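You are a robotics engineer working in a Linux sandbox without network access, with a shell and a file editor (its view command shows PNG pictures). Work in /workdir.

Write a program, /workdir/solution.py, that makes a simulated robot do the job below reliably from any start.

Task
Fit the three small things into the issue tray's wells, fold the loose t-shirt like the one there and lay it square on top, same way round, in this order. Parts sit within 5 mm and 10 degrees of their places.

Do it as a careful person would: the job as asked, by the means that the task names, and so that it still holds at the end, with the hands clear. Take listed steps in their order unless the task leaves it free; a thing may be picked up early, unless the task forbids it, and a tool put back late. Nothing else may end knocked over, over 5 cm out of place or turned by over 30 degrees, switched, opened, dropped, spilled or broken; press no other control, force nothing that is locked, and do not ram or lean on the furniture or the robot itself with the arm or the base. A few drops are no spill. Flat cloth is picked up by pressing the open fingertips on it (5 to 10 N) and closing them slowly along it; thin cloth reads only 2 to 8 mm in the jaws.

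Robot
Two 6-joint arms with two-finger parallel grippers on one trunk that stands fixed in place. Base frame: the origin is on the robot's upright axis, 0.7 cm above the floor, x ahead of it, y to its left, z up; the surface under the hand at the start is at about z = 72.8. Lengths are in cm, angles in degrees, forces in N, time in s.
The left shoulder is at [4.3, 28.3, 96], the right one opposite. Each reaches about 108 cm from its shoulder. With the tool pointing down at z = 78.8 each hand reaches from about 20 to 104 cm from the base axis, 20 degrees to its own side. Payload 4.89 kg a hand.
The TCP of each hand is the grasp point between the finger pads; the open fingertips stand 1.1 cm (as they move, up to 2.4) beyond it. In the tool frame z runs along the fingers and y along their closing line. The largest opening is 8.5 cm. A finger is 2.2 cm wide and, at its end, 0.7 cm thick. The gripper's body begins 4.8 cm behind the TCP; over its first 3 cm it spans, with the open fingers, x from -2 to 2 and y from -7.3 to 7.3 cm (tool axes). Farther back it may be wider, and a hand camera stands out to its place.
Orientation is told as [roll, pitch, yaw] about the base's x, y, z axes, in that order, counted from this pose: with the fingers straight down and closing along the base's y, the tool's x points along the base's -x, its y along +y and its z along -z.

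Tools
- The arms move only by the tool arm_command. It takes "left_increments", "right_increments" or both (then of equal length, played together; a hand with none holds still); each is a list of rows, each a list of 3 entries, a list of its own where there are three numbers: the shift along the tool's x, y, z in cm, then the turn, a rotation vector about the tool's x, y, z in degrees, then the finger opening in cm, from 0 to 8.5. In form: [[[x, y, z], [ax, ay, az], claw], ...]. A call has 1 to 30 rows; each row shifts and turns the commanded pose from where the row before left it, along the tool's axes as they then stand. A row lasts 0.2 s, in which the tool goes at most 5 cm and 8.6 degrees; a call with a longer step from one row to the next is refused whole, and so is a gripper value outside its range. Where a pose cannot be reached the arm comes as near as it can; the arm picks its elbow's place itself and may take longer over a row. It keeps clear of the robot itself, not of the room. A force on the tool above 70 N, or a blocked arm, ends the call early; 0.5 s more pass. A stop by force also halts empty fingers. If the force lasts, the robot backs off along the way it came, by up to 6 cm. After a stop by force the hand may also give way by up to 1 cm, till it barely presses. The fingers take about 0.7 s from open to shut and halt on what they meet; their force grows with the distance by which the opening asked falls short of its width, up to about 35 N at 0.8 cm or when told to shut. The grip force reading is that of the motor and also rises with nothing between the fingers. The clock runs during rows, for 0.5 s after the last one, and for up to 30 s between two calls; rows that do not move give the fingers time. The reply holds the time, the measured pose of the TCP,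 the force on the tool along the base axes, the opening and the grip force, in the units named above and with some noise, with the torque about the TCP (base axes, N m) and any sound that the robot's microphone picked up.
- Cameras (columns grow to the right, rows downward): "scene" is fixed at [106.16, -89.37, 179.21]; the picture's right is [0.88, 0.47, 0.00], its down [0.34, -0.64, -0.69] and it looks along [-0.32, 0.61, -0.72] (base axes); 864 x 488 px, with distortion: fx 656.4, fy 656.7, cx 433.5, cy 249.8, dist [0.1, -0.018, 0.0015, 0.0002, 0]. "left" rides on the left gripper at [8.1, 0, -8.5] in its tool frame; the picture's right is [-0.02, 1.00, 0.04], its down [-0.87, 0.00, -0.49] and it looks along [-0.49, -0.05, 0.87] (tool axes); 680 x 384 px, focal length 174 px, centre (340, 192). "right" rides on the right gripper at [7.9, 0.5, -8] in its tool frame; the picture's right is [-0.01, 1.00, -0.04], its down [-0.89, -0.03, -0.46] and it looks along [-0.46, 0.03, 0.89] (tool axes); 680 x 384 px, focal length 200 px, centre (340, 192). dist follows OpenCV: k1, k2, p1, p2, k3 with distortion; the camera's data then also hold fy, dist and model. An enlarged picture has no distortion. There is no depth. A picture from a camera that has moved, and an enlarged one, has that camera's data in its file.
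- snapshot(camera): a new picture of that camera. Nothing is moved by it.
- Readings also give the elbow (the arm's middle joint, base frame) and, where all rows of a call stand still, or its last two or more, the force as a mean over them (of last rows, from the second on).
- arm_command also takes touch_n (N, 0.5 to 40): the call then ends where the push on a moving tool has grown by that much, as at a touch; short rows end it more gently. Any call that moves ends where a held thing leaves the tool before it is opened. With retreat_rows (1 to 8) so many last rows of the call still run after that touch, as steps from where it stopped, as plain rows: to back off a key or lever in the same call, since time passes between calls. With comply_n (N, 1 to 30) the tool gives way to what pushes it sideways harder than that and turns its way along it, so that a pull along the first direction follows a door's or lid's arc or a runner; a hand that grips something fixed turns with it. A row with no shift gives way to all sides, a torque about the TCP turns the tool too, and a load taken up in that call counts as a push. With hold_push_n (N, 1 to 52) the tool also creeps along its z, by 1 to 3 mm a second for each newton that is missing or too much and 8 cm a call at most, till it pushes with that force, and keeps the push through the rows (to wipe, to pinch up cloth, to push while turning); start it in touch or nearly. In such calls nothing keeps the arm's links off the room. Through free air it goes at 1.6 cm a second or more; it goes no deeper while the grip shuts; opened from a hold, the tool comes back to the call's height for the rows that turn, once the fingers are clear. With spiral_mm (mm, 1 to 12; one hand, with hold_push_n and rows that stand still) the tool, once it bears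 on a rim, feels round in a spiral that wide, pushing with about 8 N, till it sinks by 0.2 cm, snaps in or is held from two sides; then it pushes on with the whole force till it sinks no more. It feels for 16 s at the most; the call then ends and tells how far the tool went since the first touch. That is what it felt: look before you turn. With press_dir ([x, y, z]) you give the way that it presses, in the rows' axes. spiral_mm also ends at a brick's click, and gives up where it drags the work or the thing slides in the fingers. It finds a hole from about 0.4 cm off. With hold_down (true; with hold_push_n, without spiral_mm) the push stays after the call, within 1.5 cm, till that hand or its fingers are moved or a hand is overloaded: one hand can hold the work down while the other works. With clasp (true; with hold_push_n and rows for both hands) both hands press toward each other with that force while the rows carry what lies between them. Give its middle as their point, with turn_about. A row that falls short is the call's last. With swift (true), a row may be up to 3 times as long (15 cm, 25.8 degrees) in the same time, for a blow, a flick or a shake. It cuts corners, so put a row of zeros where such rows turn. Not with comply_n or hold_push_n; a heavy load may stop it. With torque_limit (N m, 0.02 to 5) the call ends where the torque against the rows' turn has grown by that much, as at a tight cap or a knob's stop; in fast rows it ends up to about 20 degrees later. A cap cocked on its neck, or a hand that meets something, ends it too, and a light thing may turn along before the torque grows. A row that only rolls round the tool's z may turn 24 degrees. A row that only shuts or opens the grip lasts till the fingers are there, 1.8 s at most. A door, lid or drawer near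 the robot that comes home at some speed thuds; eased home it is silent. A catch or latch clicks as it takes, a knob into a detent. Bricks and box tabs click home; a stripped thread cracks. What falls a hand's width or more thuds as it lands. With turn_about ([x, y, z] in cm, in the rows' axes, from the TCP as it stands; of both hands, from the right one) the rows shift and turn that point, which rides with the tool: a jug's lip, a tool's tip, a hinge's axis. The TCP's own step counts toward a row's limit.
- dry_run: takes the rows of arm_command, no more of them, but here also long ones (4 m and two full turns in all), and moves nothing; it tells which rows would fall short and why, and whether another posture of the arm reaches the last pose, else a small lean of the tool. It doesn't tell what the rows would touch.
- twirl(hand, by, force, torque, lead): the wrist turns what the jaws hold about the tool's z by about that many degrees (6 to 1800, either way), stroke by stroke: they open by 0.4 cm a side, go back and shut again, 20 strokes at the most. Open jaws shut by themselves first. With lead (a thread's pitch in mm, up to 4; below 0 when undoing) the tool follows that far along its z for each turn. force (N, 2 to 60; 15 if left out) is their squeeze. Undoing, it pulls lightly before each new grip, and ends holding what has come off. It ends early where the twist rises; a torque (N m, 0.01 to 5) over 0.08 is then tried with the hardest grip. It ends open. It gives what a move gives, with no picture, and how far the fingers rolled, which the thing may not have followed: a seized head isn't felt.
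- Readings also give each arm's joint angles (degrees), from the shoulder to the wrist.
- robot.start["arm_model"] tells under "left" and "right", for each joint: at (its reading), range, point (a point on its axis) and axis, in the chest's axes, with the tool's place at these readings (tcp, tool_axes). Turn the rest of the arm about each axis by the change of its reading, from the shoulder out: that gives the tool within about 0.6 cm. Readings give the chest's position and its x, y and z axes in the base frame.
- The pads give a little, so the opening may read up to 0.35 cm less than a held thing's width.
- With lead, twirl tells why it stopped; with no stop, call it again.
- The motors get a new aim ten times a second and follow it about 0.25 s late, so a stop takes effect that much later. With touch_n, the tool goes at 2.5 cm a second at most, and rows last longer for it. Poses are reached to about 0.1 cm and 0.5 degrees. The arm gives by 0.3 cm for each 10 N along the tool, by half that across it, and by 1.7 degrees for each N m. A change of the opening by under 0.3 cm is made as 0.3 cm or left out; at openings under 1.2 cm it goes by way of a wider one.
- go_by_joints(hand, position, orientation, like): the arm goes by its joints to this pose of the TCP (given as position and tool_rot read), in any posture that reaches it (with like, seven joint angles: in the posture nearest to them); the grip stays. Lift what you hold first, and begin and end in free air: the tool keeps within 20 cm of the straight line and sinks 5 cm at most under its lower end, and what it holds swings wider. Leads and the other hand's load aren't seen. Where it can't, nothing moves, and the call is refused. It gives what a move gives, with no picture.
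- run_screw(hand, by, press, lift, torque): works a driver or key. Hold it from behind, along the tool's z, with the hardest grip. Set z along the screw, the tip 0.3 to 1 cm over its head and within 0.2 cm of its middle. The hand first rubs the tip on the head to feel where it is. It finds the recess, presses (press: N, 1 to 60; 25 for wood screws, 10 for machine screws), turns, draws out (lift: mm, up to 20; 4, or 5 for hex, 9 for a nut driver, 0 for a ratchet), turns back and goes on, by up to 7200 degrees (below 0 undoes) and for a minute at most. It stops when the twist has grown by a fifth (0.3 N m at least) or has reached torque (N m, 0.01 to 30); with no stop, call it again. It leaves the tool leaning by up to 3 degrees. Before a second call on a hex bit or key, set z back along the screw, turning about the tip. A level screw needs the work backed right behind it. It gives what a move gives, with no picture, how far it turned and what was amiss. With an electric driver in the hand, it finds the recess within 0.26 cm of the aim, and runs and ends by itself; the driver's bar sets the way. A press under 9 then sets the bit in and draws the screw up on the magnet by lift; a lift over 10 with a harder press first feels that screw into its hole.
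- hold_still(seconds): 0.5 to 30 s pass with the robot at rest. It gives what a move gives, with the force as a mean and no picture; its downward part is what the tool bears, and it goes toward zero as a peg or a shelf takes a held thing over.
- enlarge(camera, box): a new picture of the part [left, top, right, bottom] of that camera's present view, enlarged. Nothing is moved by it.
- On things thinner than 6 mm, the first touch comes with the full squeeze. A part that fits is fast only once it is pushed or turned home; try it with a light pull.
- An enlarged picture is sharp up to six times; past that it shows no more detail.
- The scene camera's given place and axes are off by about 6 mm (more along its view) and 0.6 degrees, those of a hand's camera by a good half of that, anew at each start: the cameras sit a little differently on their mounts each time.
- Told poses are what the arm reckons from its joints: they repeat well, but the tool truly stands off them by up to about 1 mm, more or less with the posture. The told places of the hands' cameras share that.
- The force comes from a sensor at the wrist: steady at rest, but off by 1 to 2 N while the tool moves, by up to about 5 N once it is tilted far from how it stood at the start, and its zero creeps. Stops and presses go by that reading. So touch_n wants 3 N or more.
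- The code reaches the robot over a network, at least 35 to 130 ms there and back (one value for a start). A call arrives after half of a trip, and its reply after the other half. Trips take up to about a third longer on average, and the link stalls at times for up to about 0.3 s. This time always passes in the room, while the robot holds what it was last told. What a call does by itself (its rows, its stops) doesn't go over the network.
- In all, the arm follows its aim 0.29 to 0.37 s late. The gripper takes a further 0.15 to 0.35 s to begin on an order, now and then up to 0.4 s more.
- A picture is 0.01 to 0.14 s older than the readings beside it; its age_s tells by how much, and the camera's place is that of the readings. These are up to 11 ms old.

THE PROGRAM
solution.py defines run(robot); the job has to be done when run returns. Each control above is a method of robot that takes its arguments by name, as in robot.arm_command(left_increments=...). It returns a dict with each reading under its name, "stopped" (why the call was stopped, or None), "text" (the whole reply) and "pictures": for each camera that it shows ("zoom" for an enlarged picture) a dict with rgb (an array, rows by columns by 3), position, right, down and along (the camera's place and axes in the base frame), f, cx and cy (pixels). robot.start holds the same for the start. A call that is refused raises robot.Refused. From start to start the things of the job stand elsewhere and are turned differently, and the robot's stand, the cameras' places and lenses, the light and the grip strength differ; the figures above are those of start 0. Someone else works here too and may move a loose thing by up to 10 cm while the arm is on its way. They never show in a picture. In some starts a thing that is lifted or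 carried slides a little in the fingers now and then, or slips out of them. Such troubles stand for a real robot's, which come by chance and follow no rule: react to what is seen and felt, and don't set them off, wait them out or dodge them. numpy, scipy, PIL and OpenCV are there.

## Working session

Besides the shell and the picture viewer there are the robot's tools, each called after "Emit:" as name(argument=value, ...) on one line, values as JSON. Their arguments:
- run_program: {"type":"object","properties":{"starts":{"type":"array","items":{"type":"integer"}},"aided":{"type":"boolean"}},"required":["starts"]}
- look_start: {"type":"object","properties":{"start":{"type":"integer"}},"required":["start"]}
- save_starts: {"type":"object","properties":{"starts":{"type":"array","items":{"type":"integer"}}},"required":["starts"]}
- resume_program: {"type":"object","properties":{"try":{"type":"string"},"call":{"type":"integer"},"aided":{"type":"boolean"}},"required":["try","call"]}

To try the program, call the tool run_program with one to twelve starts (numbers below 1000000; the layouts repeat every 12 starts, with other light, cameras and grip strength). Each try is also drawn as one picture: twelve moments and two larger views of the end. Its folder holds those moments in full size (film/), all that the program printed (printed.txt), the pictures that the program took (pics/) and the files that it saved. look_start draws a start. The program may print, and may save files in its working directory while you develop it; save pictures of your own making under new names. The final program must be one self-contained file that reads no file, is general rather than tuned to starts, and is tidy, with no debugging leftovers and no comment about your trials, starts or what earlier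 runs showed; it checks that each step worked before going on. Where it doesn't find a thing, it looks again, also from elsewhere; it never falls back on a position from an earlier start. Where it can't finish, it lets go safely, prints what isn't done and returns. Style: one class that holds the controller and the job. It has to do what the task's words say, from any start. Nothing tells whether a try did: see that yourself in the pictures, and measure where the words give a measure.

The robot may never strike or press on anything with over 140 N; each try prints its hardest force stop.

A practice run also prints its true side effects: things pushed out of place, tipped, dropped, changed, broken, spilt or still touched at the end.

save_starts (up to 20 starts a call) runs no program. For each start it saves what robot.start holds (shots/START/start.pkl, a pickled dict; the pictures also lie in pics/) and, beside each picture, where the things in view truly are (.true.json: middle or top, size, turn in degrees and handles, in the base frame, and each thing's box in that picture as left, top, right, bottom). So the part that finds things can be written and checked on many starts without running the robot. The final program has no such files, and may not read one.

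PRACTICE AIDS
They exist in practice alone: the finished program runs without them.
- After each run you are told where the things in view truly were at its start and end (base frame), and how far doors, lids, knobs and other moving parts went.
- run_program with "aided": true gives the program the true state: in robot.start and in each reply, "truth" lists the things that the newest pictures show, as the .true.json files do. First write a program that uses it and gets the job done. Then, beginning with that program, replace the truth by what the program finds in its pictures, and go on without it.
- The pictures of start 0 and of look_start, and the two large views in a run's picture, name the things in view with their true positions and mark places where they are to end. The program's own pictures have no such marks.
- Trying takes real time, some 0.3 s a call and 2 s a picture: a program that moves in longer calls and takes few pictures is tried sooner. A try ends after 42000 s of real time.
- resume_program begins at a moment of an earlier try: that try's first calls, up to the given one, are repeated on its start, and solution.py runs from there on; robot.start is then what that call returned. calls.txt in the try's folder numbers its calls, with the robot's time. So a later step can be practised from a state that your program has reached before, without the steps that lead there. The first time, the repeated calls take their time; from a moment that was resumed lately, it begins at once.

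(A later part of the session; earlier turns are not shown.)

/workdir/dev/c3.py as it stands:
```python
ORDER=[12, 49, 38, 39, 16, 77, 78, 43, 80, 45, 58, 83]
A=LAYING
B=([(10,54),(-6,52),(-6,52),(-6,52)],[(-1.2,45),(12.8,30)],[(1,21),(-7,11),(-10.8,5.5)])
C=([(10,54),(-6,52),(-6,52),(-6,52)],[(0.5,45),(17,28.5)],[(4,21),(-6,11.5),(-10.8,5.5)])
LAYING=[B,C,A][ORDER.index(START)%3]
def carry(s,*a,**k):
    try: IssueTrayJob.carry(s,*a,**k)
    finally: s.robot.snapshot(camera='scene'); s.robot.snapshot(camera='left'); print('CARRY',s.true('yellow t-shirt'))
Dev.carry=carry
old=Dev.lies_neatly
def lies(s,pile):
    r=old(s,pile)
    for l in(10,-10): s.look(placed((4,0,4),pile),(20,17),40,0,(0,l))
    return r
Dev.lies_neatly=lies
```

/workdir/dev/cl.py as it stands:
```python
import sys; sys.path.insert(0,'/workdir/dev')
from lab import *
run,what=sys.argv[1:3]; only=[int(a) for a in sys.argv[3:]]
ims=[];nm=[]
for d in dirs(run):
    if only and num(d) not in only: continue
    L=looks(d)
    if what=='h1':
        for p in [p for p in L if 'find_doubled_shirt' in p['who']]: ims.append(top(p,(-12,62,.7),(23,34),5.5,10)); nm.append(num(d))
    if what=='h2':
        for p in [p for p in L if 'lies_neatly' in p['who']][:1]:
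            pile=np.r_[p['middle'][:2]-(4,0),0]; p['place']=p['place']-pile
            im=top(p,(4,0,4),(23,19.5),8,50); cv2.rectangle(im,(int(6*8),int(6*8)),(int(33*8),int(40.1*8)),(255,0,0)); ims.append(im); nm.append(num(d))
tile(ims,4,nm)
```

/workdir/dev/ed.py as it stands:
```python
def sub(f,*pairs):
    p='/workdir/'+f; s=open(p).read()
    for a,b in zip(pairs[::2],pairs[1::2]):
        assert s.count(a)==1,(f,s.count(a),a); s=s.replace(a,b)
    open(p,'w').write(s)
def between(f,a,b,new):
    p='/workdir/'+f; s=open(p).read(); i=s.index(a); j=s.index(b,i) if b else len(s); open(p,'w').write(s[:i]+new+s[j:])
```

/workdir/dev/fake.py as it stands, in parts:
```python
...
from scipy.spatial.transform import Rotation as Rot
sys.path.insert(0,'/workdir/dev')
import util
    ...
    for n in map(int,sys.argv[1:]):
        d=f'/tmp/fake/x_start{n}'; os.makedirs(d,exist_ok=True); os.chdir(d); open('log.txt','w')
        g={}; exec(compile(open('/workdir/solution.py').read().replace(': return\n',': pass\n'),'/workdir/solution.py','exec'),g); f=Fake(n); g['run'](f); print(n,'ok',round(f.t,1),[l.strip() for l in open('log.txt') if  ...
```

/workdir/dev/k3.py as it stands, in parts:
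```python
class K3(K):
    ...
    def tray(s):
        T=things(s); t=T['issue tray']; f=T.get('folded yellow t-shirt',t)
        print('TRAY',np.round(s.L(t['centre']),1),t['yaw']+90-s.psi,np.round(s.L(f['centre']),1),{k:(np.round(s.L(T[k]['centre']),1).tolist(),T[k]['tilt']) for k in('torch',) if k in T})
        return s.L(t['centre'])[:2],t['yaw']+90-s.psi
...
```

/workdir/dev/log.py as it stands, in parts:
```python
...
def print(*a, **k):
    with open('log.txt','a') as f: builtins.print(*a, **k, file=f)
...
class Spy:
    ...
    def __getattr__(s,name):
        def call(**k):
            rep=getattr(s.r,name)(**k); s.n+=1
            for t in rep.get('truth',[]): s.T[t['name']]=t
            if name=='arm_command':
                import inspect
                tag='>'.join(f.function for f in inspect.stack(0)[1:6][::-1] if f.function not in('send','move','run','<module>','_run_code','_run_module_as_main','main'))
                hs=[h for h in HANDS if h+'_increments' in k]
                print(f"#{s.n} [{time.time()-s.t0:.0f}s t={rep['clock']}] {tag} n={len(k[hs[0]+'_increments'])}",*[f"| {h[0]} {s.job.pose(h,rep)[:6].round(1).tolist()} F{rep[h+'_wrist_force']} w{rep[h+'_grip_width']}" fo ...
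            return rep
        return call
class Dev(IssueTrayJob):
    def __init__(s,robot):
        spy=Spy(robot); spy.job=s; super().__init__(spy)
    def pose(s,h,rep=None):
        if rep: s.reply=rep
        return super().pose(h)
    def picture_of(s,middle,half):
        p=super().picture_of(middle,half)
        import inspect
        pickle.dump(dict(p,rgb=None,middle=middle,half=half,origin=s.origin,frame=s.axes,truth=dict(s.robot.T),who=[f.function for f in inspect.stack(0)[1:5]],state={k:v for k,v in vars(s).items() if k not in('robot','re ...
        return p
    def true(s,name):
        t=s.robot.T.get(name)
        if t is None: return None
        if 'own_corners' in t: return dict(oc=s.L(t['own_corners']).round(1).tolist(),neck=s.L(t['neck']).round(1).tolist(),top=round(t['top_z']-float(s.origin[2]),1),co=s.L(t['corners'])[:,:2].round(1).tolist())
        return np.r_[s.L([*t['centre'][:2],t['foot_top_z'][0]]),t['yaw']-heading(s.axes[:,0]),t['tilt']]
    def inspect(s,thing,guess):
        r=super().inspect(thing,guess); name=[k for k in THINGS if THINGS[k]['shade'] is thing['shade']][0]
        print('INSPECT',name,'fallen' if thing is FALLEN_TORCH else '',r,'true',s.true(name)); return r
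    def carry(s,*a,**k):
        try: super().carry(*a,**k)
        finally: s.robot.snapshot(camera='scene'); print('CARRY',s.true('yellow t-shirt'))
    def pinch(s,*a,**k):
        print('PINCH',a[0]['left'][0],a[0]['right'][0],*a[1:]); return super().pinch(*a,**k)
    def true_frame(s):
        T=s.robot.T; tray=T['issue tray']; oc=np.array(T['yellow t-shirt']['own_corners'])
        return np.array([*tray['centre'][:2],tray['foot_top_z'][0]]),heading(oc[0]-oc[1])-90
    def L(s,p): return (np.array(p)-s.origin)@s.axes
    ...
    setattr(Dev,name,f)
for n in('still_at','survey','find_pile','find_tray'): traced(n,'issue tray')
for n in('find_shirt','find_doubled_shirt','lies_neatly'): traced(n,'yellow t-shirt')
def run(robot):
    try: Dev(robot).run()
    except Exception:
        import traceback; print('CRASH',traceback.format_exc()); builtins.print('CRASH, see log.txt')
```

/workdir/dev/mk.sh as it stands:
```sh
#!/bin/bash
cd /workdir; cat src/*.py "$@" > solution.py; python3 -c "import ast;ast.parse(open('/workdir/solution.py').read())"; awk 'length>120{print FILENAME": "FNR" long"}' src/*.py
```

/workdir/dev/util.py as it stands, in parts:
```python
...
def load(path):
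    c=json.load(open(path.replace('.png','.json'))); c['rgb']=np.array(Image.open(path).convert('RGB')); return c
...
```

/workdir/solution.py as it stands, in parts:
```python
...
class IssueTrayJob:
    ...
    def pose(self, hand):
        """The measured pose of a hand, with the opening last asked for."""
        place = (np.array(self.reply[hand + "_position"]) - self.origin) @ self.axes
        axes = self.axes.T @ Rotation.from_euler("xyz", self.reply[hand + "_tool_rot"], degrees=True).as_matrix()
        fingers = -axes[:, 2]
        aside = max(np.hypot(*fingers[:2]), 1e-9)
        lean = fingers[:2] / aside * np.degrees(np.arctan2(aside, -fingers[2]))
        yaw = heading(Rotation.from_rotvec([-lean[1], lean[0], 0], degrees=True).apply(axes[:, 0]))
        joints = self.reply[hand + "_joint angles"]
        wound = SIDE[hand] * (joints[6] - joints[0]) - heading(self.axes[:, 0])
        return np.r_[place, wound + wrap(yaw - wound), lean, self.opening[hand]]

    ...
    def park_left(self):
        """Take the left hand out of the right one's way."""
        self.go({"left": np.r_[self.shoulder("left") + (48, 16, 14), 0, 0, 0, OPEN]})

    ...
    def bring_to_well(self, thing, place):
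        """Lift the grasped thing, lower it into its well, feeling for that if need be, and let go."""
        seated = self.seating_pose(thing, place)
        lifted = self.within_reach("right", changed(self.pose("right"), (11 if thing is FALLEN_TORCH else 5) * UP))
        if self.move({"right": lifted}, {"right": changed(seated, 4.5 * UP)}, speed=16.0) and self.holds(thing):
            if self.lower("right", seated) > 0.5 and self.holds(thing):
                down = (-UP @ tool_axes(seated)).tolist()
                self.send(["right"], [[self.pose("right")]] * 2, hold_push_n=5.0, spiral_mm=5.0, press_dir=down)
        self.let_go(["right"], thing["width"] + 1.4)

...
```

```bash
cd /workdir && cat > /tmp/e.py <<'E'
import sys; sys.path.insert(0,'/workdir/dev')
from ed import *
s=open('/workdir/dev/log.py').read()
if "np.round(x,1).tolist() for x in a" in s:
    sub('dev/log.py',"print('PINCH',*[np.round(x,1).tolist() for x in a])","print('PINCH',a[0]['left'][0],a[0]['right'][0],*a[1:])",
"def run(robot): Dev(robot).run()","""def run(robot):
    try: Dev(robot).run()
    except Exception:
        import traceback; print('CRASH',traceback.format_exc()); builtins.print('CRASH, see log.txt')""")
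E
python3 /tmp/e.py
cat > dev/fake2.py <<'E'
"""Kinematic stand-in: runs solution.py's cloth part with stubbed sightings, checks row limits and code paths."""
import numpy as np, sys, os, glob, pickle
sys.path.insert(0,'/workdir/dev')
from fake import Fake, Rot, D
class F(Fake):
    def __init__(s,n,readings):
        super().__init__(n); s.shut={'left':.4,'right':.4}; s.readings=list(readings)
    def reply(s):
        r=super().reply()
        for h,(p,R) in s.P.items():
            r[h+'_grip_width']=max(s.w[h],s.shut[h]); y=np.degrees(np.arctan2(-R[0,1],R[1,1]))
            r[h+'_joint angles']=[0,0,0,0,0,0,y*(1 if h=='left' else -1)]
        r['stopped']=None; return r
    def arm_command(s,**k):
        if k.get('hold_push_n') and s.readings: s.shut=dict(zip(('left','right'),s.readings.pop(0)))
        elif k.get('touch_n'): s.shut['right']=.4
        return super().arm_command(**k)
n=int(sys.argv[1]); readings=eval(sys.argv[2]) if len(sys.argv)>2 else [(.65,.4),(.2,.4),(.35,.4),(.65,.65)]
st=pickle.load(open(sorted(glob.glob(f'/workdir/runs/013_start{n}/look*.pkl'))[-1],'rb'))['state']
d=f'/tmp/fake/x_start{n}'; os.makedirs(d,exist_ok=True); os.chdir(d); open('log.txt','w')
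g={}; exec(compile(open('/workdir/solution.py').read(),'/workdir/solution.py','exec'),g); J=g['IssueTrayJob']; A=np.array
def survey(s): s.origin,s.axes=st['origin'],st['axes']; s.park_left()
J.survey=survey; J.seat=lambda s,name:None
def stub(name,f):
    old=getattr(J,name)
    def new(s,*a,**k):
        try: old(s,*a,**k)
        except RuntimeError: pass
        return f(s)
    setattr(J,name,new)
stub('find_shirt',lambda s:(A([11,49,0,-22.]),A([17,61,0,0.])))
stub('find_doubled_shirt',lambda s:(A([6.4,61,0,0.]),A([4.5,62,0,0.]),-28.))
stub('find_tray',lambda s:None); stub('find_pile',lambda s:s.tray.copy())
f=F(n,readings); g['run'](f); print(n,'t',round(f.t,1)); os.system('tail -n 3 log.txt | cut -c1-200; grep -A14 CRASH log.txt | tail -8; grep Stopped log.txt')
E
dev/mk.sh dev/log.py dev/c3.py; python3 dev/fake2.py 38; grep -E "carry>go|pinch>pinch n" /tmp/fake/x_start38/log.txt | sed 's/F\[[^]]*\]//g; s/.*n=/n=/' | cut -c1-150
```

```text
FIND_TRAY None tray [4.82 7.96 0.   5.23] true [  0.05   0.02   0.19 -90.22   0.  ]
#102 [5s t=128.8] tidy_up>go n=3 | r [-8.7, 0.4, 36.0, -0.0, -0.0, -0.0] F[0.0, 0.0, 0.0] w8.5
Not done: the torch is not in its well; the log book is not in its well; the earpiece case is not in its well; the t-shirt is not folded neatly onto the pile
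38 t 128.8
n=8 | l [10.2, 69.8, 3.4, -21.9, 22.3, -9.0]  w0.65 | r [-3.2, 34.2, 3.0, -22.0, -0.0, -0.0]  w0.4
n=8 | l [10.0, 74.2, 3.4, -22.0, 21.3, -8.6]  w0.2
n=8 | l [10.0, 74.2, 3.4, -22.0, 21.3, -8.6]  w0.35
n=12 | l [-22.0, 83.9, 28.4, -0.0, -0.0, -0.0]  w0.35 | r [-20.1, 43.8, 28.4, -0.0, -0.0, -0.0]  w0.4
n=5 | l [-41.0, 83.9, 24.4, -0.0, -0.0, -0.0]  w0.35 | r [-39.1, 43.7, 24.4, -0.0, -0.0, -0.0]  w0.4
n=14 | l [-3.8, 83.9, 4.6, 0.1, 34.0, 0.0]  w0.35 | r [-1.1, 43.8, 4.6, 0.1, 12.0, 0.0]  w0.4
n=10 | l [-25.5, 47.0, 3.0, -0.0, -0.0, -0.0]  w0.65 | r [0.8, 47.0, 3.0, -0.0, 1.0, -0.0]  w0.65
n=13 | l [-27.3, 41.2, 54.6, 0.0, 8.0, -5.3]  w0.65 | r [-1.2, 40.4, 54.6, 0.1, 26.4, 15.1]  w0.65
n=15 | l [-23.4, 7.6, 56.1, -0.1, 41.3, -46.8]  w0.65 | r [3.8, 5.9, 56.7, -0.0, 23.9, 2.3]  w0.65
n=13 | l [-22.0, 28.8, 29.9, 0.1, 1.1, -0.9]  w0.65 | r [4.7, 28.7, 30.0, -0.1, 3.9, 1.5]  w0.65
n=13 | l [-22.8, 3.7, 8.1, -0.0, 20.1, -23.7]  w0.65 | r [4.9, 2.7, 7.9, 0.1, -0.0, -0.0]  w0.65
```

Emit:
run_program(starts=[12,49,38,39,16,77,78,43,80,45,58,83], aided=true)

```text
start 12: the program ran to its end; ended at 207 s after 141 calls; force stops 0; side effects: none; picture: runs/015_start12/film.png
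truly, at the start (base frame, cm): log book middle [69.2, 30.0, 73.7], turned -82.0 degrees; earpiece case middle [94.9, -23.9, 74.0], turned -130.0 degrees; torch middle [85.1, -25.2, 77.5], turned -109.0 degrees; yellow t-shirt middle [86.3, 11.0, 73.3], its own corners (two of the hem, then the upper outer ends) [[110.0, 36.6, 73.0], [105.1, -12.9, 73.0], [70.3, -24.4, 73.1], [103.9, 39.1, 73.1]], the middle of its top edge [98.7, 1.0, 73.4], 61% lying open; issue tray middle [85.1, -47.3, 73.9], turned -96.0 degrees; folded yellow t-shirt middle [89.7, -47.7, 74.2]
truly, at the end (base frame, cm): log book middle [64.4, -35.0, 74.3], turned -95.0 degrees; earpiece case middle [63.3, -46.0, 74.6], turned -95.0 degrees; torch middle [62.6, -56.0, 78.1], turned -109.0 degrees; yellow t-shirt middle [87.0, -48.0, 76.4], its own corners (two of the hem, then the upper outer ends) [[101.4, -48.0, 75.3], [102.5, -57.2, 75.3], [90.8, -45.5, 76.1], [90.4, -53.9, 75.2]], the middle of its top edge [103.9, -48.8, 75.9], 27% lying open; issue tray middle [84.9, -47.2, 73.9], turned -96.0 degrees; folded yellow t-shirt middle [89.5, -47.7, 74.2]

start 49: the program ran to its end; ended at 237 s after 146 calls; force stops 0; side effects: none; picture: runs/015_start49/film.png
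truly, at the start (base frame, cm): log book middle [65.4, 26.2, 75.1], turned -97.0 degrees; earpiece case middle [93.4, -15.5, 75.4], turned -85.0 degrees; torch middle [80.3, -20.1, 78.8], turned -106.0 degrees; yellow t-shirt middle [84.3, 16.3, 74.7], its own corners (two of the hem, then the upper outer ends) [[106.5, 43.3, 74.4], [104.5, -6.4, 74.4], [70.4, -19.9, 74.5], [100.2, 45.5, 74.5]], the middle of its top edge [97.3, 7.1, 74.8], 61% lying open; issue tray middle [86.6, -41.9, 75.3], turned -92.0 degrees
truly, at the end (base frame, cm): log book middle [65.4, -31.0, 75.7], turned -91.0 degrees; earpiece case middle [65.1, -42.0, 76.0], turned -94.0 degrees; torch middle [64.8, -52.0, 79.4], turned -106.0 degrees; yellow t-shirt middle [89.6, -41.6, 77.9], its own corners (two of the hem, then the upper outer ends) [[102.1, -43.2, 76.7], [105.7, -52.5, 76.7], [94.2, -39.2, 77.5], [94.6, -43.6, 76.6]], the middle of its top edge [102.1, -45.3, 78.4], 27% lying open; issue tray middle [86.6, -41.9, 75.3], turned -92.0 degrees; folded yellow t-shirt middle [91.2, -42.1, 75.5]

start 38: the program ran to its end; ended at 242 s after 159 calls; force stops 0; side effects: none; picture: runs/015_start38/film.png
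truly, at the start (base frame, cm): log book middle [66.8, 20.0, 74.4], turned -89.0 degrees; earpiece case middle [89.8, -24.7, 74.7], turned -105.0 degrees; torch middle [82.9, -30.4, 78.1], turned -94.0 degrees; yellow t-shirt middle [85.5, 6.5, 73.9], its own corners (two of the hem, then the upper outer ends) [[110.6, 30.8, 73.7], [103.0, -18.4, 73.7], [67.6, -27.9, 73.8], [104.6, 33.6, 73.8]], the middle of its top edge [97.4, -4.2, 74.1], 61% lying open; issue tray middle [81.1, -51.7, 74.6], turned -99.0 degrees; folded yellow t-shirt middle [85.7, -52.3, 74.8]
truly, at the end (base frame, cm): log book middle [61.2, -38.5, 75.0], turned -101.0 degrees; earpiece case middle [59.2, -49.4, 75.3], turned -99.0 degrees; torch middle [57.6, -59.1, 78.7], turned -97.0 degrees; yellow t-shirt middle [83.6, -52.7, 77.1], its own corners (two of the hem, then the upper outer ends) [[97.5, -54.4, 76.0], [99.2, -62.4, 75.9], [88.9, -48.6, 76.7], [86.5, -59.3, 75.9]], the middle of its top edge [100.9, -56.1, 76.2], 27% lying open; issue tray middle [80.7, -52.0, 74.6], turned -100.0 degrees; folded yellow t-shirt middle [85.2, -52.8, 74.8]

start 39: the program ran to its end; ended at 318 s after 193 calls; force stops 0; side effects: none; picture: runs/015_start39/film.png
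truly, at the start (base frame, cm): log book middle [70.0, 30.8, 74.4], turned -92.0 degrees; earpiece case middle [93.0, -20.7, 74.7], turned -58.0 degrees; torch middle [85.4, -22.4, 78.1], turned -106.0 degrees; yellow t-shirt middle [86.6, 10.9, 73.9], its own corners (two of the hem, then the upper outer ends) [[109.6, 37.2, 73.7], [106.1, -12.4, 73.7], [71.6, -24.8, 73.8], [103.4, 39.5, 73.8]], the middle of its top edge [99.3, 1.2, 74.1], 61% lying open; issue tray middle [87.0, -47.4, 74.6], turned -94.0 degrees; folded yellow t-shirt middle [91.6, -47.7, 74.8]
truly, at the end (base frame, cm): log book middle [66.1, -35.9, 75.0], turned -94.0 degrees; earpiece case middle [65.3, -46.8, 75.3], turned -96.0 degrees; torch middle [64.4, -56.8, 78.7], turned -107.0 degrees; yellow t-shirt middle [89.1, -48.2, 77.1], its own corners (two of the hem, then the upper outer ends) [[98.8, -49.0, 77.2], [102.2, -57.1, 76.0], [95.8, -47.6, 77.7], [96.5, -51.1, 75.9]], the middle of its top edge [105.9, -50.7, 76.0], 29% lying open; issue tray middle [86.8, -47.6, 74.6], turned -95.0 degrees; folded yellow t-shirt middle [91.4, -48.0, 74.8]; new speaker middle [80.2, 53.2, 74.1], turned -141.0 degrees

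start 16: the program ran to its end; ended at 259 s after 164 calls; force stops 0; side effects: none; picture: runs/015_start16/film.png
truly, at the start (base frame, cm): log book middle [65.4, 29.3, 73.5], turned -78.0 degrees; earpiece case middle [95.2, -19.6, 73.8], turned -79.0 degrees; torch middle [86.1, -20.9, 77.3], turned -125.0 degrees; yellow t-shirt middle [85.5, 14.5, 73.1], its own corners (two of the hem, then the upper outer ends) [[107.2, 41.9, 72.8], [106.1, -7.8, 72.8], [72.2, -21.9, 72.9], [100.9, 43.9, 72.9]], the middle of its top edge [98.6, 5.5, 73.2], 61% lying open; issue tray middle [88.7, -43.6, 73.7], turned -91.0 degrees; folded yellow t-shirt middle [93.3, -43.7, 74.0]
truly, at the end (base frame, cm): log book middle [67.2, -33.2, 74.1], turned -93.0 degrees; earpiece case middle [66.6, -44.1, 74.4], turned -96.0 degrees; torch middle [66.2, -54.1, 77.9], turned -124.0 degrees; yellow t-shirt middle [91.4, -44.0, 76.2], its own corners (two of the hem, then the upper outer ends) [[105.3, -43.5, 75.1], [107.5, -51.7, 75.1], [95.8, -40.4, 75.9], [95.9, -47.3, 75.1]], the middle of its top edge [108.8, -46.7, 75.4], 29% lying open; issue tray middle [88.2, -44.1, 73.7], turned -92.0 degrees; folded yellow t-shirt middle [92.8, -44.2, 74.0]

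start 77: the program ran to its end; ended at 390 s after 206 calls; force stops 0; side effects: none; picture: runs/015_start77/film.png
truly, at the start (base frame, cm): log book middle [65.9, 7.2, 74.6], turned -101.0 degrees; earpiece case middle [82.2, -30.7, 74.9], turned -97.0 degrees; torch middle [89.7, -25.3, 78.3], turned -100.0 degrees; yellow t-shirt middle [85.1, 3.6, 74.2], its own corners (two of the hem, then the upper outer ends) [[110.1, 28.0, 73.9], [102.6, -21.2, 73.9], [67.2, -30.8, 74.0], [104.1, 30.8, 74.0]], the middle of its top edge [97.0, -7.1, 74.3], 61% lying open; issue tray middle [80.8, -54.5, 74.8], turned -99.0 degrees; folded yellow t-shirt middle [85.4, -55.2, 75.0]
truly, at the end (base frame, cm): log book middle [60.8, -41.3, 75.2], turned -99.0 degrees; earpiece case middle [59.0, -52.1, 75.5], turned -99.0 degrees; torch middle [57.5, -62.1, 78.9], turned -100.0 degrees; yellow t-shirt middle [72.2, 4.9, 75.6], its own corners (two of the hem, then the upper outer ends) [[82.3, 5.0, 73.9], [81.3, -20.4, 73.9], [73.1, -11.2, 74.8], [83.5, 30.5, 74.3]], the middle of its top edge [70.6, 10.9, 74.2], 28% lying open; issue tray middle [80.5, -54.7, 74.8], turned -99.0 degrees; folded yellow t-shirt middle [85.0, -55.4, 75.0]

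start 78: the program ran to its end; ended at 265 s after 169 calls; force stops 0; side effects: none; picture: runs/015_start78/film.png
truly, at the start (base frame, cm): log book middle [66.4, 18.5, 73.7], turned -77.0 degrees; earpiece case middle [87.8, -23.5, 74.0], turned -66.0 degrees; torch middle [93.2, -14.6, 77.4], turned -78.0 degrees; yellow t-shirt middle [85.9, 11.2, 73.2], its own corners (two of the hem, then the upper outer ends) [[108.6, 37.7, 72.9], [105.7, -12.0, 72.9], [71.3, -24.8, 73.0], [102.4, 40.0, 73.0]], the middle of its top edge [98.7, 1.6, 73.4], 61% lying open
truly, at the end (base frame, cm): log book middle [65.9, -35.8, 74.3], turned -94.0 degrees; earpiece case middle [65.1, -46.8, 74.6], turned -93.0 degrees; torch middle [64.5, -56.7, 78.0], turned -79.0 degrees; yellow t-shirt middle [89.8, -48.4, 76.3], its own corners (two of the hem, then the upper outer ends) [[100.5, -50.7, 75.2], [105.7, -59.1, 75.1], [93.2, -48.5, 76.3], [95.3, -53.9, 75.2]], the middle of its top edge [107.1, -51.1, 75.5], 29% lying open; issue tray middle [86.7, -47.3, 73.9], turned -94.0 degrees; folded yellow t-shirt middle [91.3, -47.6, 74.1]

start 43: the program ran to its end; ended at 259 s after 159 calls; force stops 0; side effects: none; picture: runs/015_start43/film.png
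truly, at the start (base frame, cm): log book middle [69.7, 28.1, 75.2], turned -89.0 degrees; earpiece case middle [92.0, -15.0, 75.5], turned -90.0 degrees; torch middle [85.8, -22.8, 79.0], turned -71.0 degrees; yellow t-shirt middle [85.8, 12.7, 74.8], its own corners (two of the hem, then the upper outer ends) [[108.4, 39.4, 74.5], [105.6, -10.3, 74.5], [71.3, -23.2, 74.6], [102.2, 41.6, 74.6]], the middle of its top edge [98.6, 3.3, 74.9], 61% lying open; cleaning cloth middle [21.6, -89.1, 74.4], its own corners [[33.6, -75.2, 74.4], [8.7, -76.9, 74.4], [10.1, -102.1, 74.4], [35.0, -100.4, 74.5]], 100% lying open
truly, at the end (base frame, cm): log book middle [65.8, -34.4, 75.8], turned -95.0 degrees; earpiece case middle [65.0, -45.5, 76.1], turned -92.0 degrees; torch middle [64.5, -55.4, 79.6], turned -71.0 degrees; yellow t-shirt middle [89.2, -46.2, 77.8], its own corners (two of the hem, then the upper outer ends) [[101.8, -46.3, 76.8], [105.2, -54.5, 76.8], [94.7, -42.7, 77.6], [93.3, -50.6, 76.7]], the middle of its top edge [107.1, -48.1, 76.8], 29% lying open; issue tray middle [86.6, -46.0, 75.4], turned -94.0 degrees; folded yellow t-shirt middle [91.2, -46.3, 75.7]

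start 80: the program ran to its end; ended at 250 s after 159 calls; force stops 0; side effects: none; picture: runs/015_start80/film.png
truly, at the start (base frame, cm): log book middle [66.2, 16.4, 74.5], turned -117.0 degrees; earpiece case middle [83.2, -26.8, 74.8], turned -80.0 degrees; torch middle [91.2, -20.8, 78.2], turned -84.0 degrees; yellow t-shirt middle [84.6, 6.1, 74.0], its own corners (two of the hem, then the upper outer ends) [[108.9, 31.3, 73.7], [102.9, -18.1, 73.7], [67.9, -28.9, 73.9], [102.8, 33.9, 73.9]], the middle of its top edge [96.8, -4.2, 74.2], 61% lying open; issue tray middle [82.2, -52.1, 74.7], turned -97.0 degrees
truly, at the end (base frame, cm): log book middle [61.7, -39.6, 75.1], turned -97.0 degrees; earpiece case middle [60.1, -50.5, 75.4], turned -103.0 degrees; torch middle [58.9, -60.4, 78.8], turned -84.0 degrees; yellow t-shirt middle [84.3, -52.3, 77.1], its own corners (two of the hem, then the upper outer ends) [[99.4, -53.8, 76.0], [99.9, -62.1, 76.0], [88.6, -47.0, 76.8], [87.2, -57.9, 76.0]], the middle of its top edge [101.1, -54.6, 76.8], 27% lying open; issue tray middle [81.6, -52.4, 74.7], turned -98.0 degrees; folded yellow t-shirt middle [86.2, -53.0, 74.9]

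start 45: the program ran to its end; ended at 245 s after 159 calls; force stops 0; side effects: none; picture: runs/015_start45/film.png
truly, at the start (base frame, cm): log book middle [69.5, 24.8, 74.1], turned -126.0 degrees; earpiece case middle [94.9, -26.3, 74.4], turned -85.0 degrees; torch middle [85.6, -25.4, 77.8], turned -62.0 degrees; yellow t-shirt middle [87.0, 9.9, 73.6], its own corners (two of the hem, then the upper outer ends) [[111.1, 35.1, 73.3], [105.4, -14.3, 73.3], [70.4, -25.2, 73.4], [105.0, 37.7, 73.4]], the middle of its top edge [99.2, -0.4, 73.8], 61% lying open; issue tray middle [84.8, -48.4, 74.3], turned -97.0 degrees; folded yellow t-shirt middle [89.4, -48.9, 74.5]
truly, at the end (base frame, cm): log book middle [64.4, -36.0, 74.7], turned -98.0 degrees; earpiece case middle [62.8, -46.9, 75.0], turned -98.0 degrees; torch middle [61.6, -56.8, 78.4], turned -63.0 degrees; yellow t-shirt middle [86.3, -49.6, 76.7], its own corners (two of the hem, then the upper outer ends) [[98.0, -51.7, 75.7], [101.1, -60.0, 75.6], [90.8, -47.1, 77.0], [89.0, -53.8, 75.6]], the middle of its top edge [103.6, -51.0, 75.7], 27% lying open; issue tray middle [84.4, -48.6, 74.3], turned -97.0 degrees; folded yellow t-shirt middle [89.0, -49.2, 74.5]

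start 58: the program ran to its end; ended at 276 s after 174 calls; force stops 0; side effects: none; picture: runs/015_start58/film.png
truly, at the start (base frame, cm): log book middle [67.1, 31.0, 73.8], turned -67.0 degrees; earpiece case middle [91.8, -23.4, 74.1], turned -97.0 degrees; torch middle [92.1, -15.6, 77.5], turned -111.0 degrees; yellow t-shirt middle [85.5, 12.1, 73.3], its own corners (two of the hem, then the upper outer ends) [[108.2, 38.7, 73.0], [105.2, -11.0, 73.0], [70.8, -23.7, 73.2], [102.0, 40.9, 73.2]], the middle of its top edge [98.3, 2.6, 73.5], 61% lying open; issue tray middle [86.4, -46.1, 74.0], turned -94.0 degrees; folded yellow t-shirt middle [91.0, -46.4, 74.2]
truly, at the end (base frame, cm): log book middle [65.2, -34.7, 74.4], turned -95.0 degrees; earpiece case middle [64.5, -45.8, 74.7], turned -91.0 degrees; torch middle [63.6, -55.8, 78.1], turned -112.0 degrees; yellow t-shirt middle [89.0, -46.3, 76.4], its own corners (two of the hem, then the upper outer ends) [[102.2, -46.0, 75.3], [104.6, -55.7, 75.3], [93.5, -42.0, 76.1], [94.2, -50.4, 75.3]], the middle of its top edge [106.8, -49.4, 75.3], 30% lying open; issue tray middle [85.9, -46.5, 74.0], turned -94.0 degrees; folded yellow t-shirt middle [90.5, -46.8, 74.2]

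start 83: the program ran to its end; ended at 301 s after 180 calls; force stops 0; side effects: none; picture: runs/015_start83/film.png
truly, at the start (base frame, cm): log book middle [63.8, 29.1, 74.6], turned -67.0 degrees; earpiece case middle [91.1, -9.7, 74.9], turned -97.0 degrees; torch middle [83.7, -13.4, 78.4], turned -67.0 degrees; yellow t-shirt middle [83.7, 21.4, 74.2], its own corners (two of the hem, then the upper outer ends) [[103.5, 50.1, 73.9], [105.7, 0.4, 73.9], [72.8, -15.9, 74.0], [97.1, 51.7, 74.0]], the middle of its top edge [97.4, 13.2, 74.3], 61% lying open; issue tray middle [90.7, -36.5, 74.8], turned -88.0 degrees; folded yellow t-shirt middle [95.3, -36.3, 75.1]
truly, at the end (base frame, cm): log book middle [68.5, -27.2, 75.2], turned -88.0 degrees; earpiece case middle [69.1, -38.2, 75.5], turned -88.0 degrees; torch middle [69.4, -48.3, 79.0], turned -68.0 degrees; yellow t-shirt middle [94.5, -37.1, 77.4], its own corners (two of the hem, then the upper outer ends) [[108.6, -31.6, 76.2], [106.7, -42.7, 76.2], [97.0, -44.5, 77.5], [101.4, -39.6, 76.1]], the middle of its top edge [108.7, -39.6, 76.6], 28% lying open; issue tray middle [90.6, -36.5, 74.8], turned -88.0 degrees; folded yellow t-shirt middle [95.2, -36.3, 75.0]
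```

```bash
cd /workdir && cat > dev/sm.py <<'E'
import sys,re,glob
for d in sorted(glob.glob(f'/workdir/runs/{sys.argv[1]}_start*'),key=lambda d:int(d.split('start')[-1])):
    out=[]
    for l in open(d+'/log.txt'):
        w='/'.join(h+x for h,x in re.findall(r'\| ([lr]) [^|]*? w([0-9.]+)',l))
        if re.search(r'pinch n=',l): out.append('P:'+w)
        elif 'carry>' in l and l[0]=='#':
            if not out or out[-1].split(':')[-1]!=w: out.append('c:'+w)
        elif l.startswith('FIND_DOUB'): v=re.findall(r'-?\d+\.?\d*',l.split('tray')[0].replace('float64','')); out.append('D(%s)'%','.join(str(round(float(v[i]),1)) for i in(0,1,4,5,7,8)))
        elif l.startswith(('Stopped','CRASH')): out.append(l.strip()[:60])
        elif l.startswith('LIES'): out.append(l.split()[1]+' top'+l.split("'top':")[1][:5])
        if 'STOP' in l and 'lower' not in l: out.append('STOP')
    print(d.split('start')[-1],*out)
E
python3 dev/sm.py 015; python3 dev/cl.py 015 h1; cp pics/o.png pics/o1.png; python3 dev/cl.py 015 h2
```

```text
12 P:l0.4/r0.37 c:l0.37/r0.37 D(6.0,61.7,4.6,62.6,0.0,-28.0) P:l0.81/r0.78 c:l0.81/r0.71 c:l0.78/r0.71 True top 8.5,
16 P:l0.8/r0.38 P:l0.45 c:l0.19/r0.35 D(6.1,61.7,4.0,62.9,1.0,-28.6) P:l0.8/r0.7 c:l0.8/r0.67 c:l0.77/r0.67 c:l0.7/r0.67 True top 7.9,
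38 P:l0.36/r0.33 c:l0.33/r0.33 D(5.9,62.1,4.6,62.9,-0.5,-28.6) P:l0.75/r0.64 c:l0.75/r0.6 c:l0.72/r0.6 c:l0.68/r0.6 True top 9.0,
39 P:l0.89/r0.43 P:l0.16 P:l0.24 P:l0.32 c:l0.32/r0.43 D(6.5,62.6,2.2,66.2,2.5,-28.8) P:l0.73/r0.43 P:l0.24 P:l0.27 c:l0.27/r0.43 D(6.7,66.2,1.0,71.6,6.5,-29.8) P:l0.76/r0.76 c:l0.76/r0.68 c:l0.73/r0.65 True top 8.0,
43 P:l0.49/r0.42 c:l0.42/r0.42 D(6.3,62.0,4.3,62.9,1.0,-29.0) P:l0.8/r0.68 c:l0.76/r0.68 c:l0.72/r0.68 c:l0.72/r0.65 True top 7.3,
45 P:l0.36/r0.33 c:l0.33/r0.33 D(6.0,62.1,4.0,63.2,-0.5,-28.4) P:l0.76/r0.79 c:l0.76/r0.76 c:l0.73/r0.76 True top 8.3,
49 P:l0.72/r0.41 P:l0.32 c:l0.32/r0.35 D(5.4,61.0,3.7,65.6,5.5,-28.0) P:l0.72/r0.67 c:l0.72/r0.64 c:l0.67/r0.64 c:l0.64/r0.64 True top 7.6,
58 P:l0.83/r0.4 P:l0.72 P:l0.14 P:l0.25 c:l0.25/r0.4 D(6.9,62.0,4.6,62.9,0.0,-28.8) P:l0.76/r0.65 c:l0.72/r0.65 c:l0.72/r0.61 True top 7.8,
77 P:l0.72/r0.44 P:l0.2 P:l0.72 P:l0.2 P:l0.32 c:l0.32/r0.4 D(4.4,60.0,6.1,59.9,-2.0,-28.2) P:l0.52/r0.72 P:l0.0/r0.44 P:l0.0 P:l0.2 P:l0.28 c:l0.24/r0.44 D(3.0,61.4,-5.9,60.5,-9.0,-26.0) P:l0.92/r0.0 P:r0.12 P:r0.0 P:r3.6 STOP P:r3.2 STOP P:r0.0 Stopped: the t-shirt could not be pinched up
78 P:l0.75/r0.36 P:l0.05 P:l0.29 c:l0.29/r0.36 D(5.7,61.9,3.1,65.9,5.0,-28.4) P:l0.81/r0.68 c:l0.75/r0.68 c:l0.73/r0.68 False top 7.7,
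80 P:l0.34/r0.46 c:l0.34/r0.42 D(6.0,61.8,4.9,61.7,-0.5,-27.8) P:l0.76/r0.68 c:l0.76/r0.65 c:l0.72/r0.65 c:l0.68/r0.65 True top 6.6,
83 P:l0.79/r0.4 P:l0.68 P:l0.24 P:l0.35 c:l0.33/r0.4 D(4.8,60.0,6.4,59.0,-3.0,-28.2) P:l0.4/r0.48 c:l0.35/r0.48 D(6.1,59.8,1.0,59.0,-3.0,-29.8) P:l0.77/r0.33 P:r0.79 c:l0.77/r0.77 c:l0.73/r0.77 c:l0.73/r0.73 False top 8.3,
```

View /workdir/pics/o1.png

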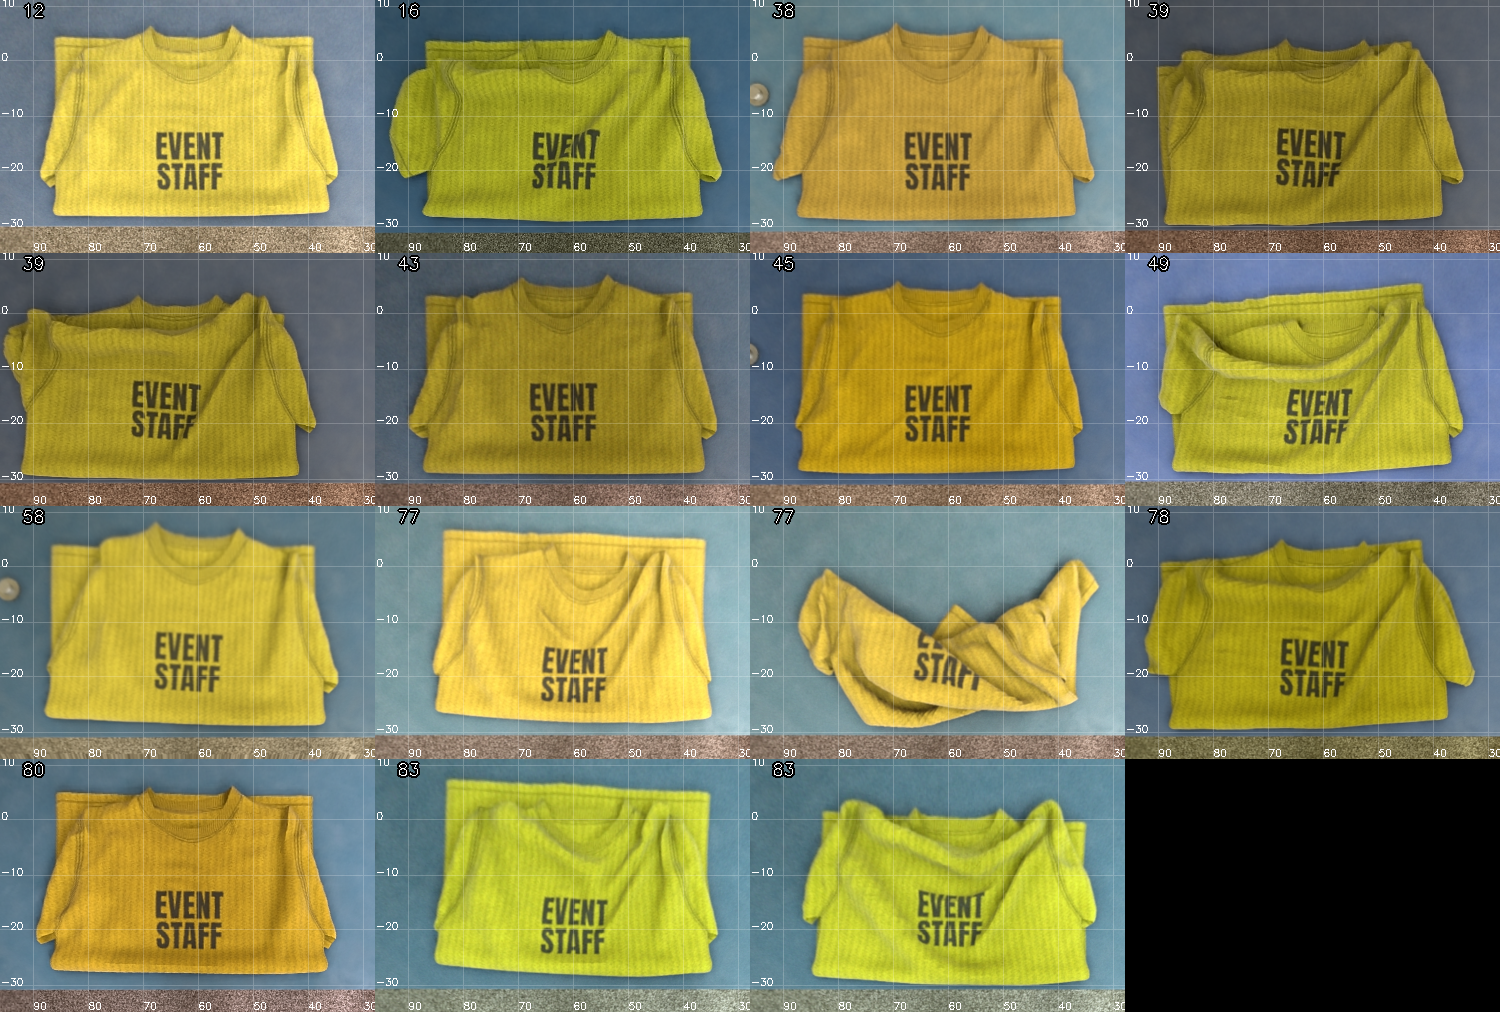

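View /workdir/pics/o.png

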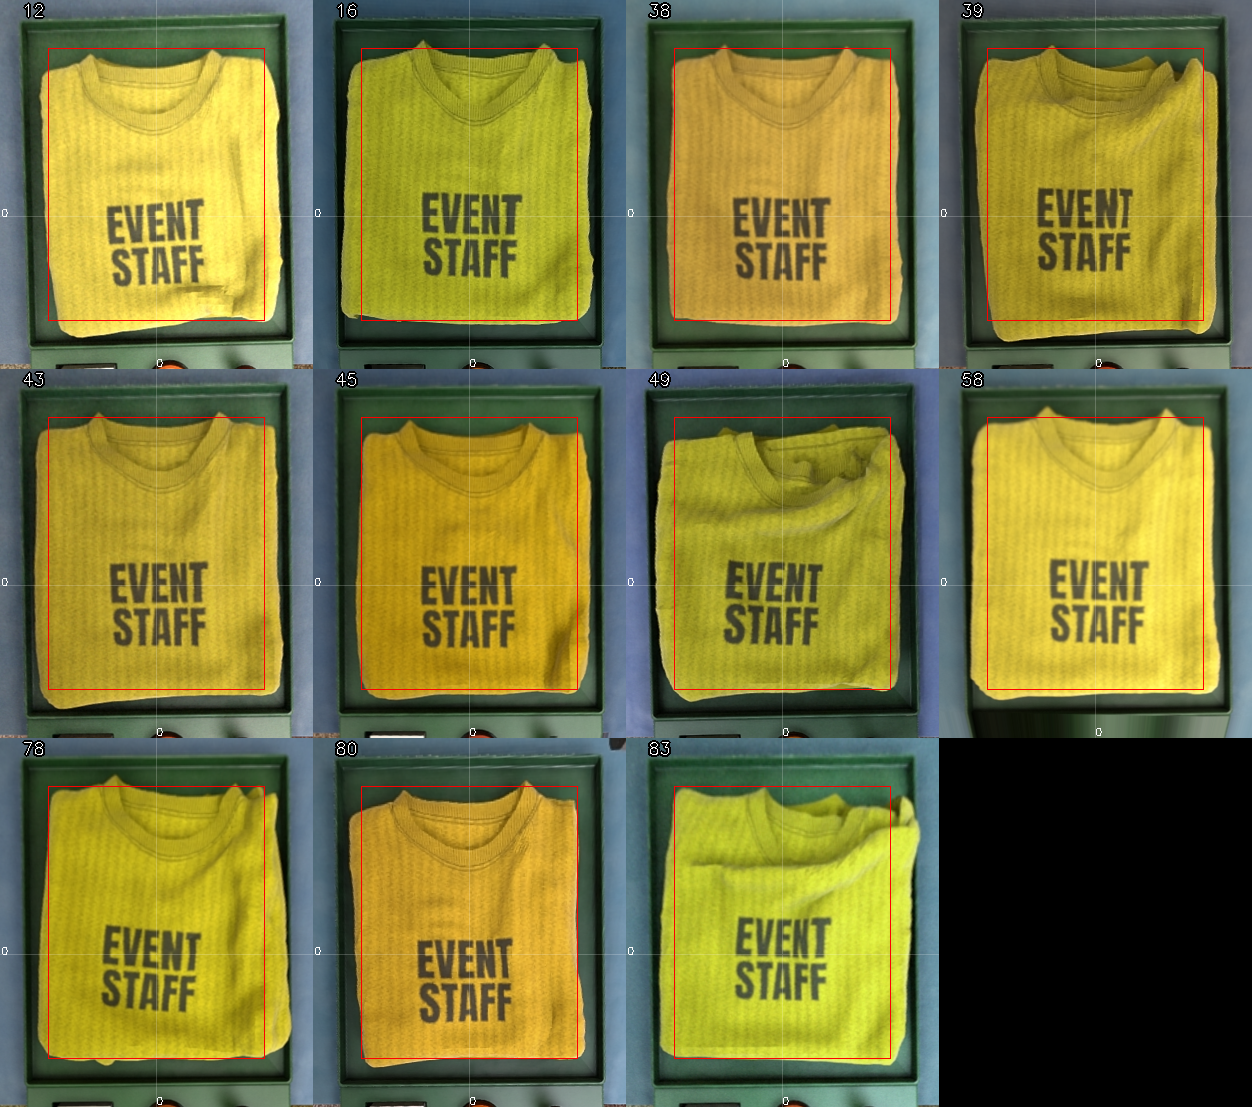

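```bash
cd /workdir && for n in 12 16 39 58 83; do for r in 013 015; do grep -m1 -A3 "^PINCH" runs/${r}_start$n/log.txt | tail -2 | sed 's/[a-z_>]* n=[0-9]*//; s/, /,/g; s/| r.*//' | tr '\n' ' ' | cut -c1-200; echo; done; done; python3 dev/sm.py 013 | grep -E "^(16|49|78)" | cut -c1-200; diff <(sed -n '/def pinch/,/def cloth_pose/p' runs/013_start12/solution.py | head -30) <(sed -n '/def pinch/,/def cloth_pose/p' runs/015_start12/solution.py | head -32) | grep -c .
```

```text
#83 [113s t=112.8]  | l [11.1,69.3,3.4,-22.1,18.6,-7.6] F[-0.1,-0.2,0.5] w3.72  #84 [460s t=120.9]  | l [11.5,69.1,2.9,-22.2,18.8,-7.7] F[-2.2,-1.5,7.3] w0.65  

#80 [126s t=113.1]  | l [10.8,69.3,3.4,-21.9,18.7,-7.2] F[0.0,-0.5,-0.3] w3.53  #81 [299s t=117.0]  | l [11.1,69.1,2.9,-22.3,18.9,-7.5] F[-1.7,-2.6,7.5] w0.4  

#148 [173s t=175.3]  | l [10.2,69.8,3.3,-22.0,14.2,-6.0] F[-0.7,-0.5,0.4] w3.68  #149 [559s t=183.2]  | l [10.4,69.6,2.9,-22.2,14.4,-6.4] F[-2.5,-2.1,6.8] w0.35  

#80 [121s t=115.2]  | l [10.1,69.9,3.4,-22.0,14.0,-5.7] F[-0.4,-0.1,0.4] w3.55  #81 [563s t=123.5]  | l [10.4,69.6,2.9,-22.1,14.1,-5.9] F[-1.6,-1.8,7.9] w0.8  

#83 [115s t=109.2]  | l [10.5,69.6,3.5,-22.0,19.9,-7.8] F[1.4,-1.9,1.1] w3.73  #84 [496s t=117.8]  | l [10.9,69.3,2.8,-22.3,20.1,-7.9] F[-0.6,-3.4,7.7] w0.35  

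#80 [144s t=108.9]  | l [10.2,69.4,3.3,-22.0,18.5,-7.6] F[1.4,-1.6,1.1] w3.51  #81 [556s t=117.6]  | l [10.4,69.2,2.8,-22.1,18.6,-7.8] F[-1.2,-4.3,7.8] w0.89  

#83 [128s t=112.9]  | l [10.1,69.6,3.3,-21.6,15.8,-6.3] F[0.5,-0.4,-1.3] w3.67  #84 [522s t=121.5]  | l [10.3,69.4,3.0,-22.0,16.0,-6.8] F[-1.8,-3.4,7.5] w0.36  

#80 [150s t=115.2]  | l [10.1,69.4,3.2,-22.1,15.6,-6.3] F[0.4,0.3,-0.4] w3.53  #81 [516s t=123.6]  | l [10.3,69.2,3.1,-22.2,15.4,-6.6] F[-0.8,-2.0,6.8] w0.83  

#96 [167s t=132.9]  | l [10.7,69.2,3.2,-21.8,5.5,-2.1] F[-0.4,0.7,-0.1] w3.67  #97 [528s t=141.4]  | l [10.9,69.1,2.9,-22.2,5.8,-2.8] F[-1.6,-2.6,6.2] w0.4  

#80 [154s t=116.5]  | l [11.1,69.3,3.2,-22.0,6.4,-2.7] F[-0.4,1.0,0.3] w3.48  #81 [633s t=125.0]  | l [11.1,69.1,3.0,-22.1,6.5,-2.8] F[-1.5,-1.8,7.0] w0.79  

16 P:l0.35/r0.38 c:l0.32/r0.35 D(6.8,61.0,4.6,61.7,0.0,-28.4) P:l0.8/r0.64 c:l0.77/r0.64 c:l0.7/r0.64 c:l0.7/r0.61 True top 7.1, Stopped: the tray was not found again
49 P:l0.32/r0.41 c:l0.32/r0.35 D(6.7,61.5,4.6,63.8,2.5,-28.0) P:l0.72/r0.67 c:l0.72/r0.64 c:l0.67/r0.64 c:l0.64/r0.64 True top 7.6, Stopped: the tray was not found again
78 P:l0.36/r0.36 D(6.8,61.1,4.9,62.9,1.0,-27.8) P:l0.65/r0.65 c:l0.6/r0.65 True top 7.2,
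42
```

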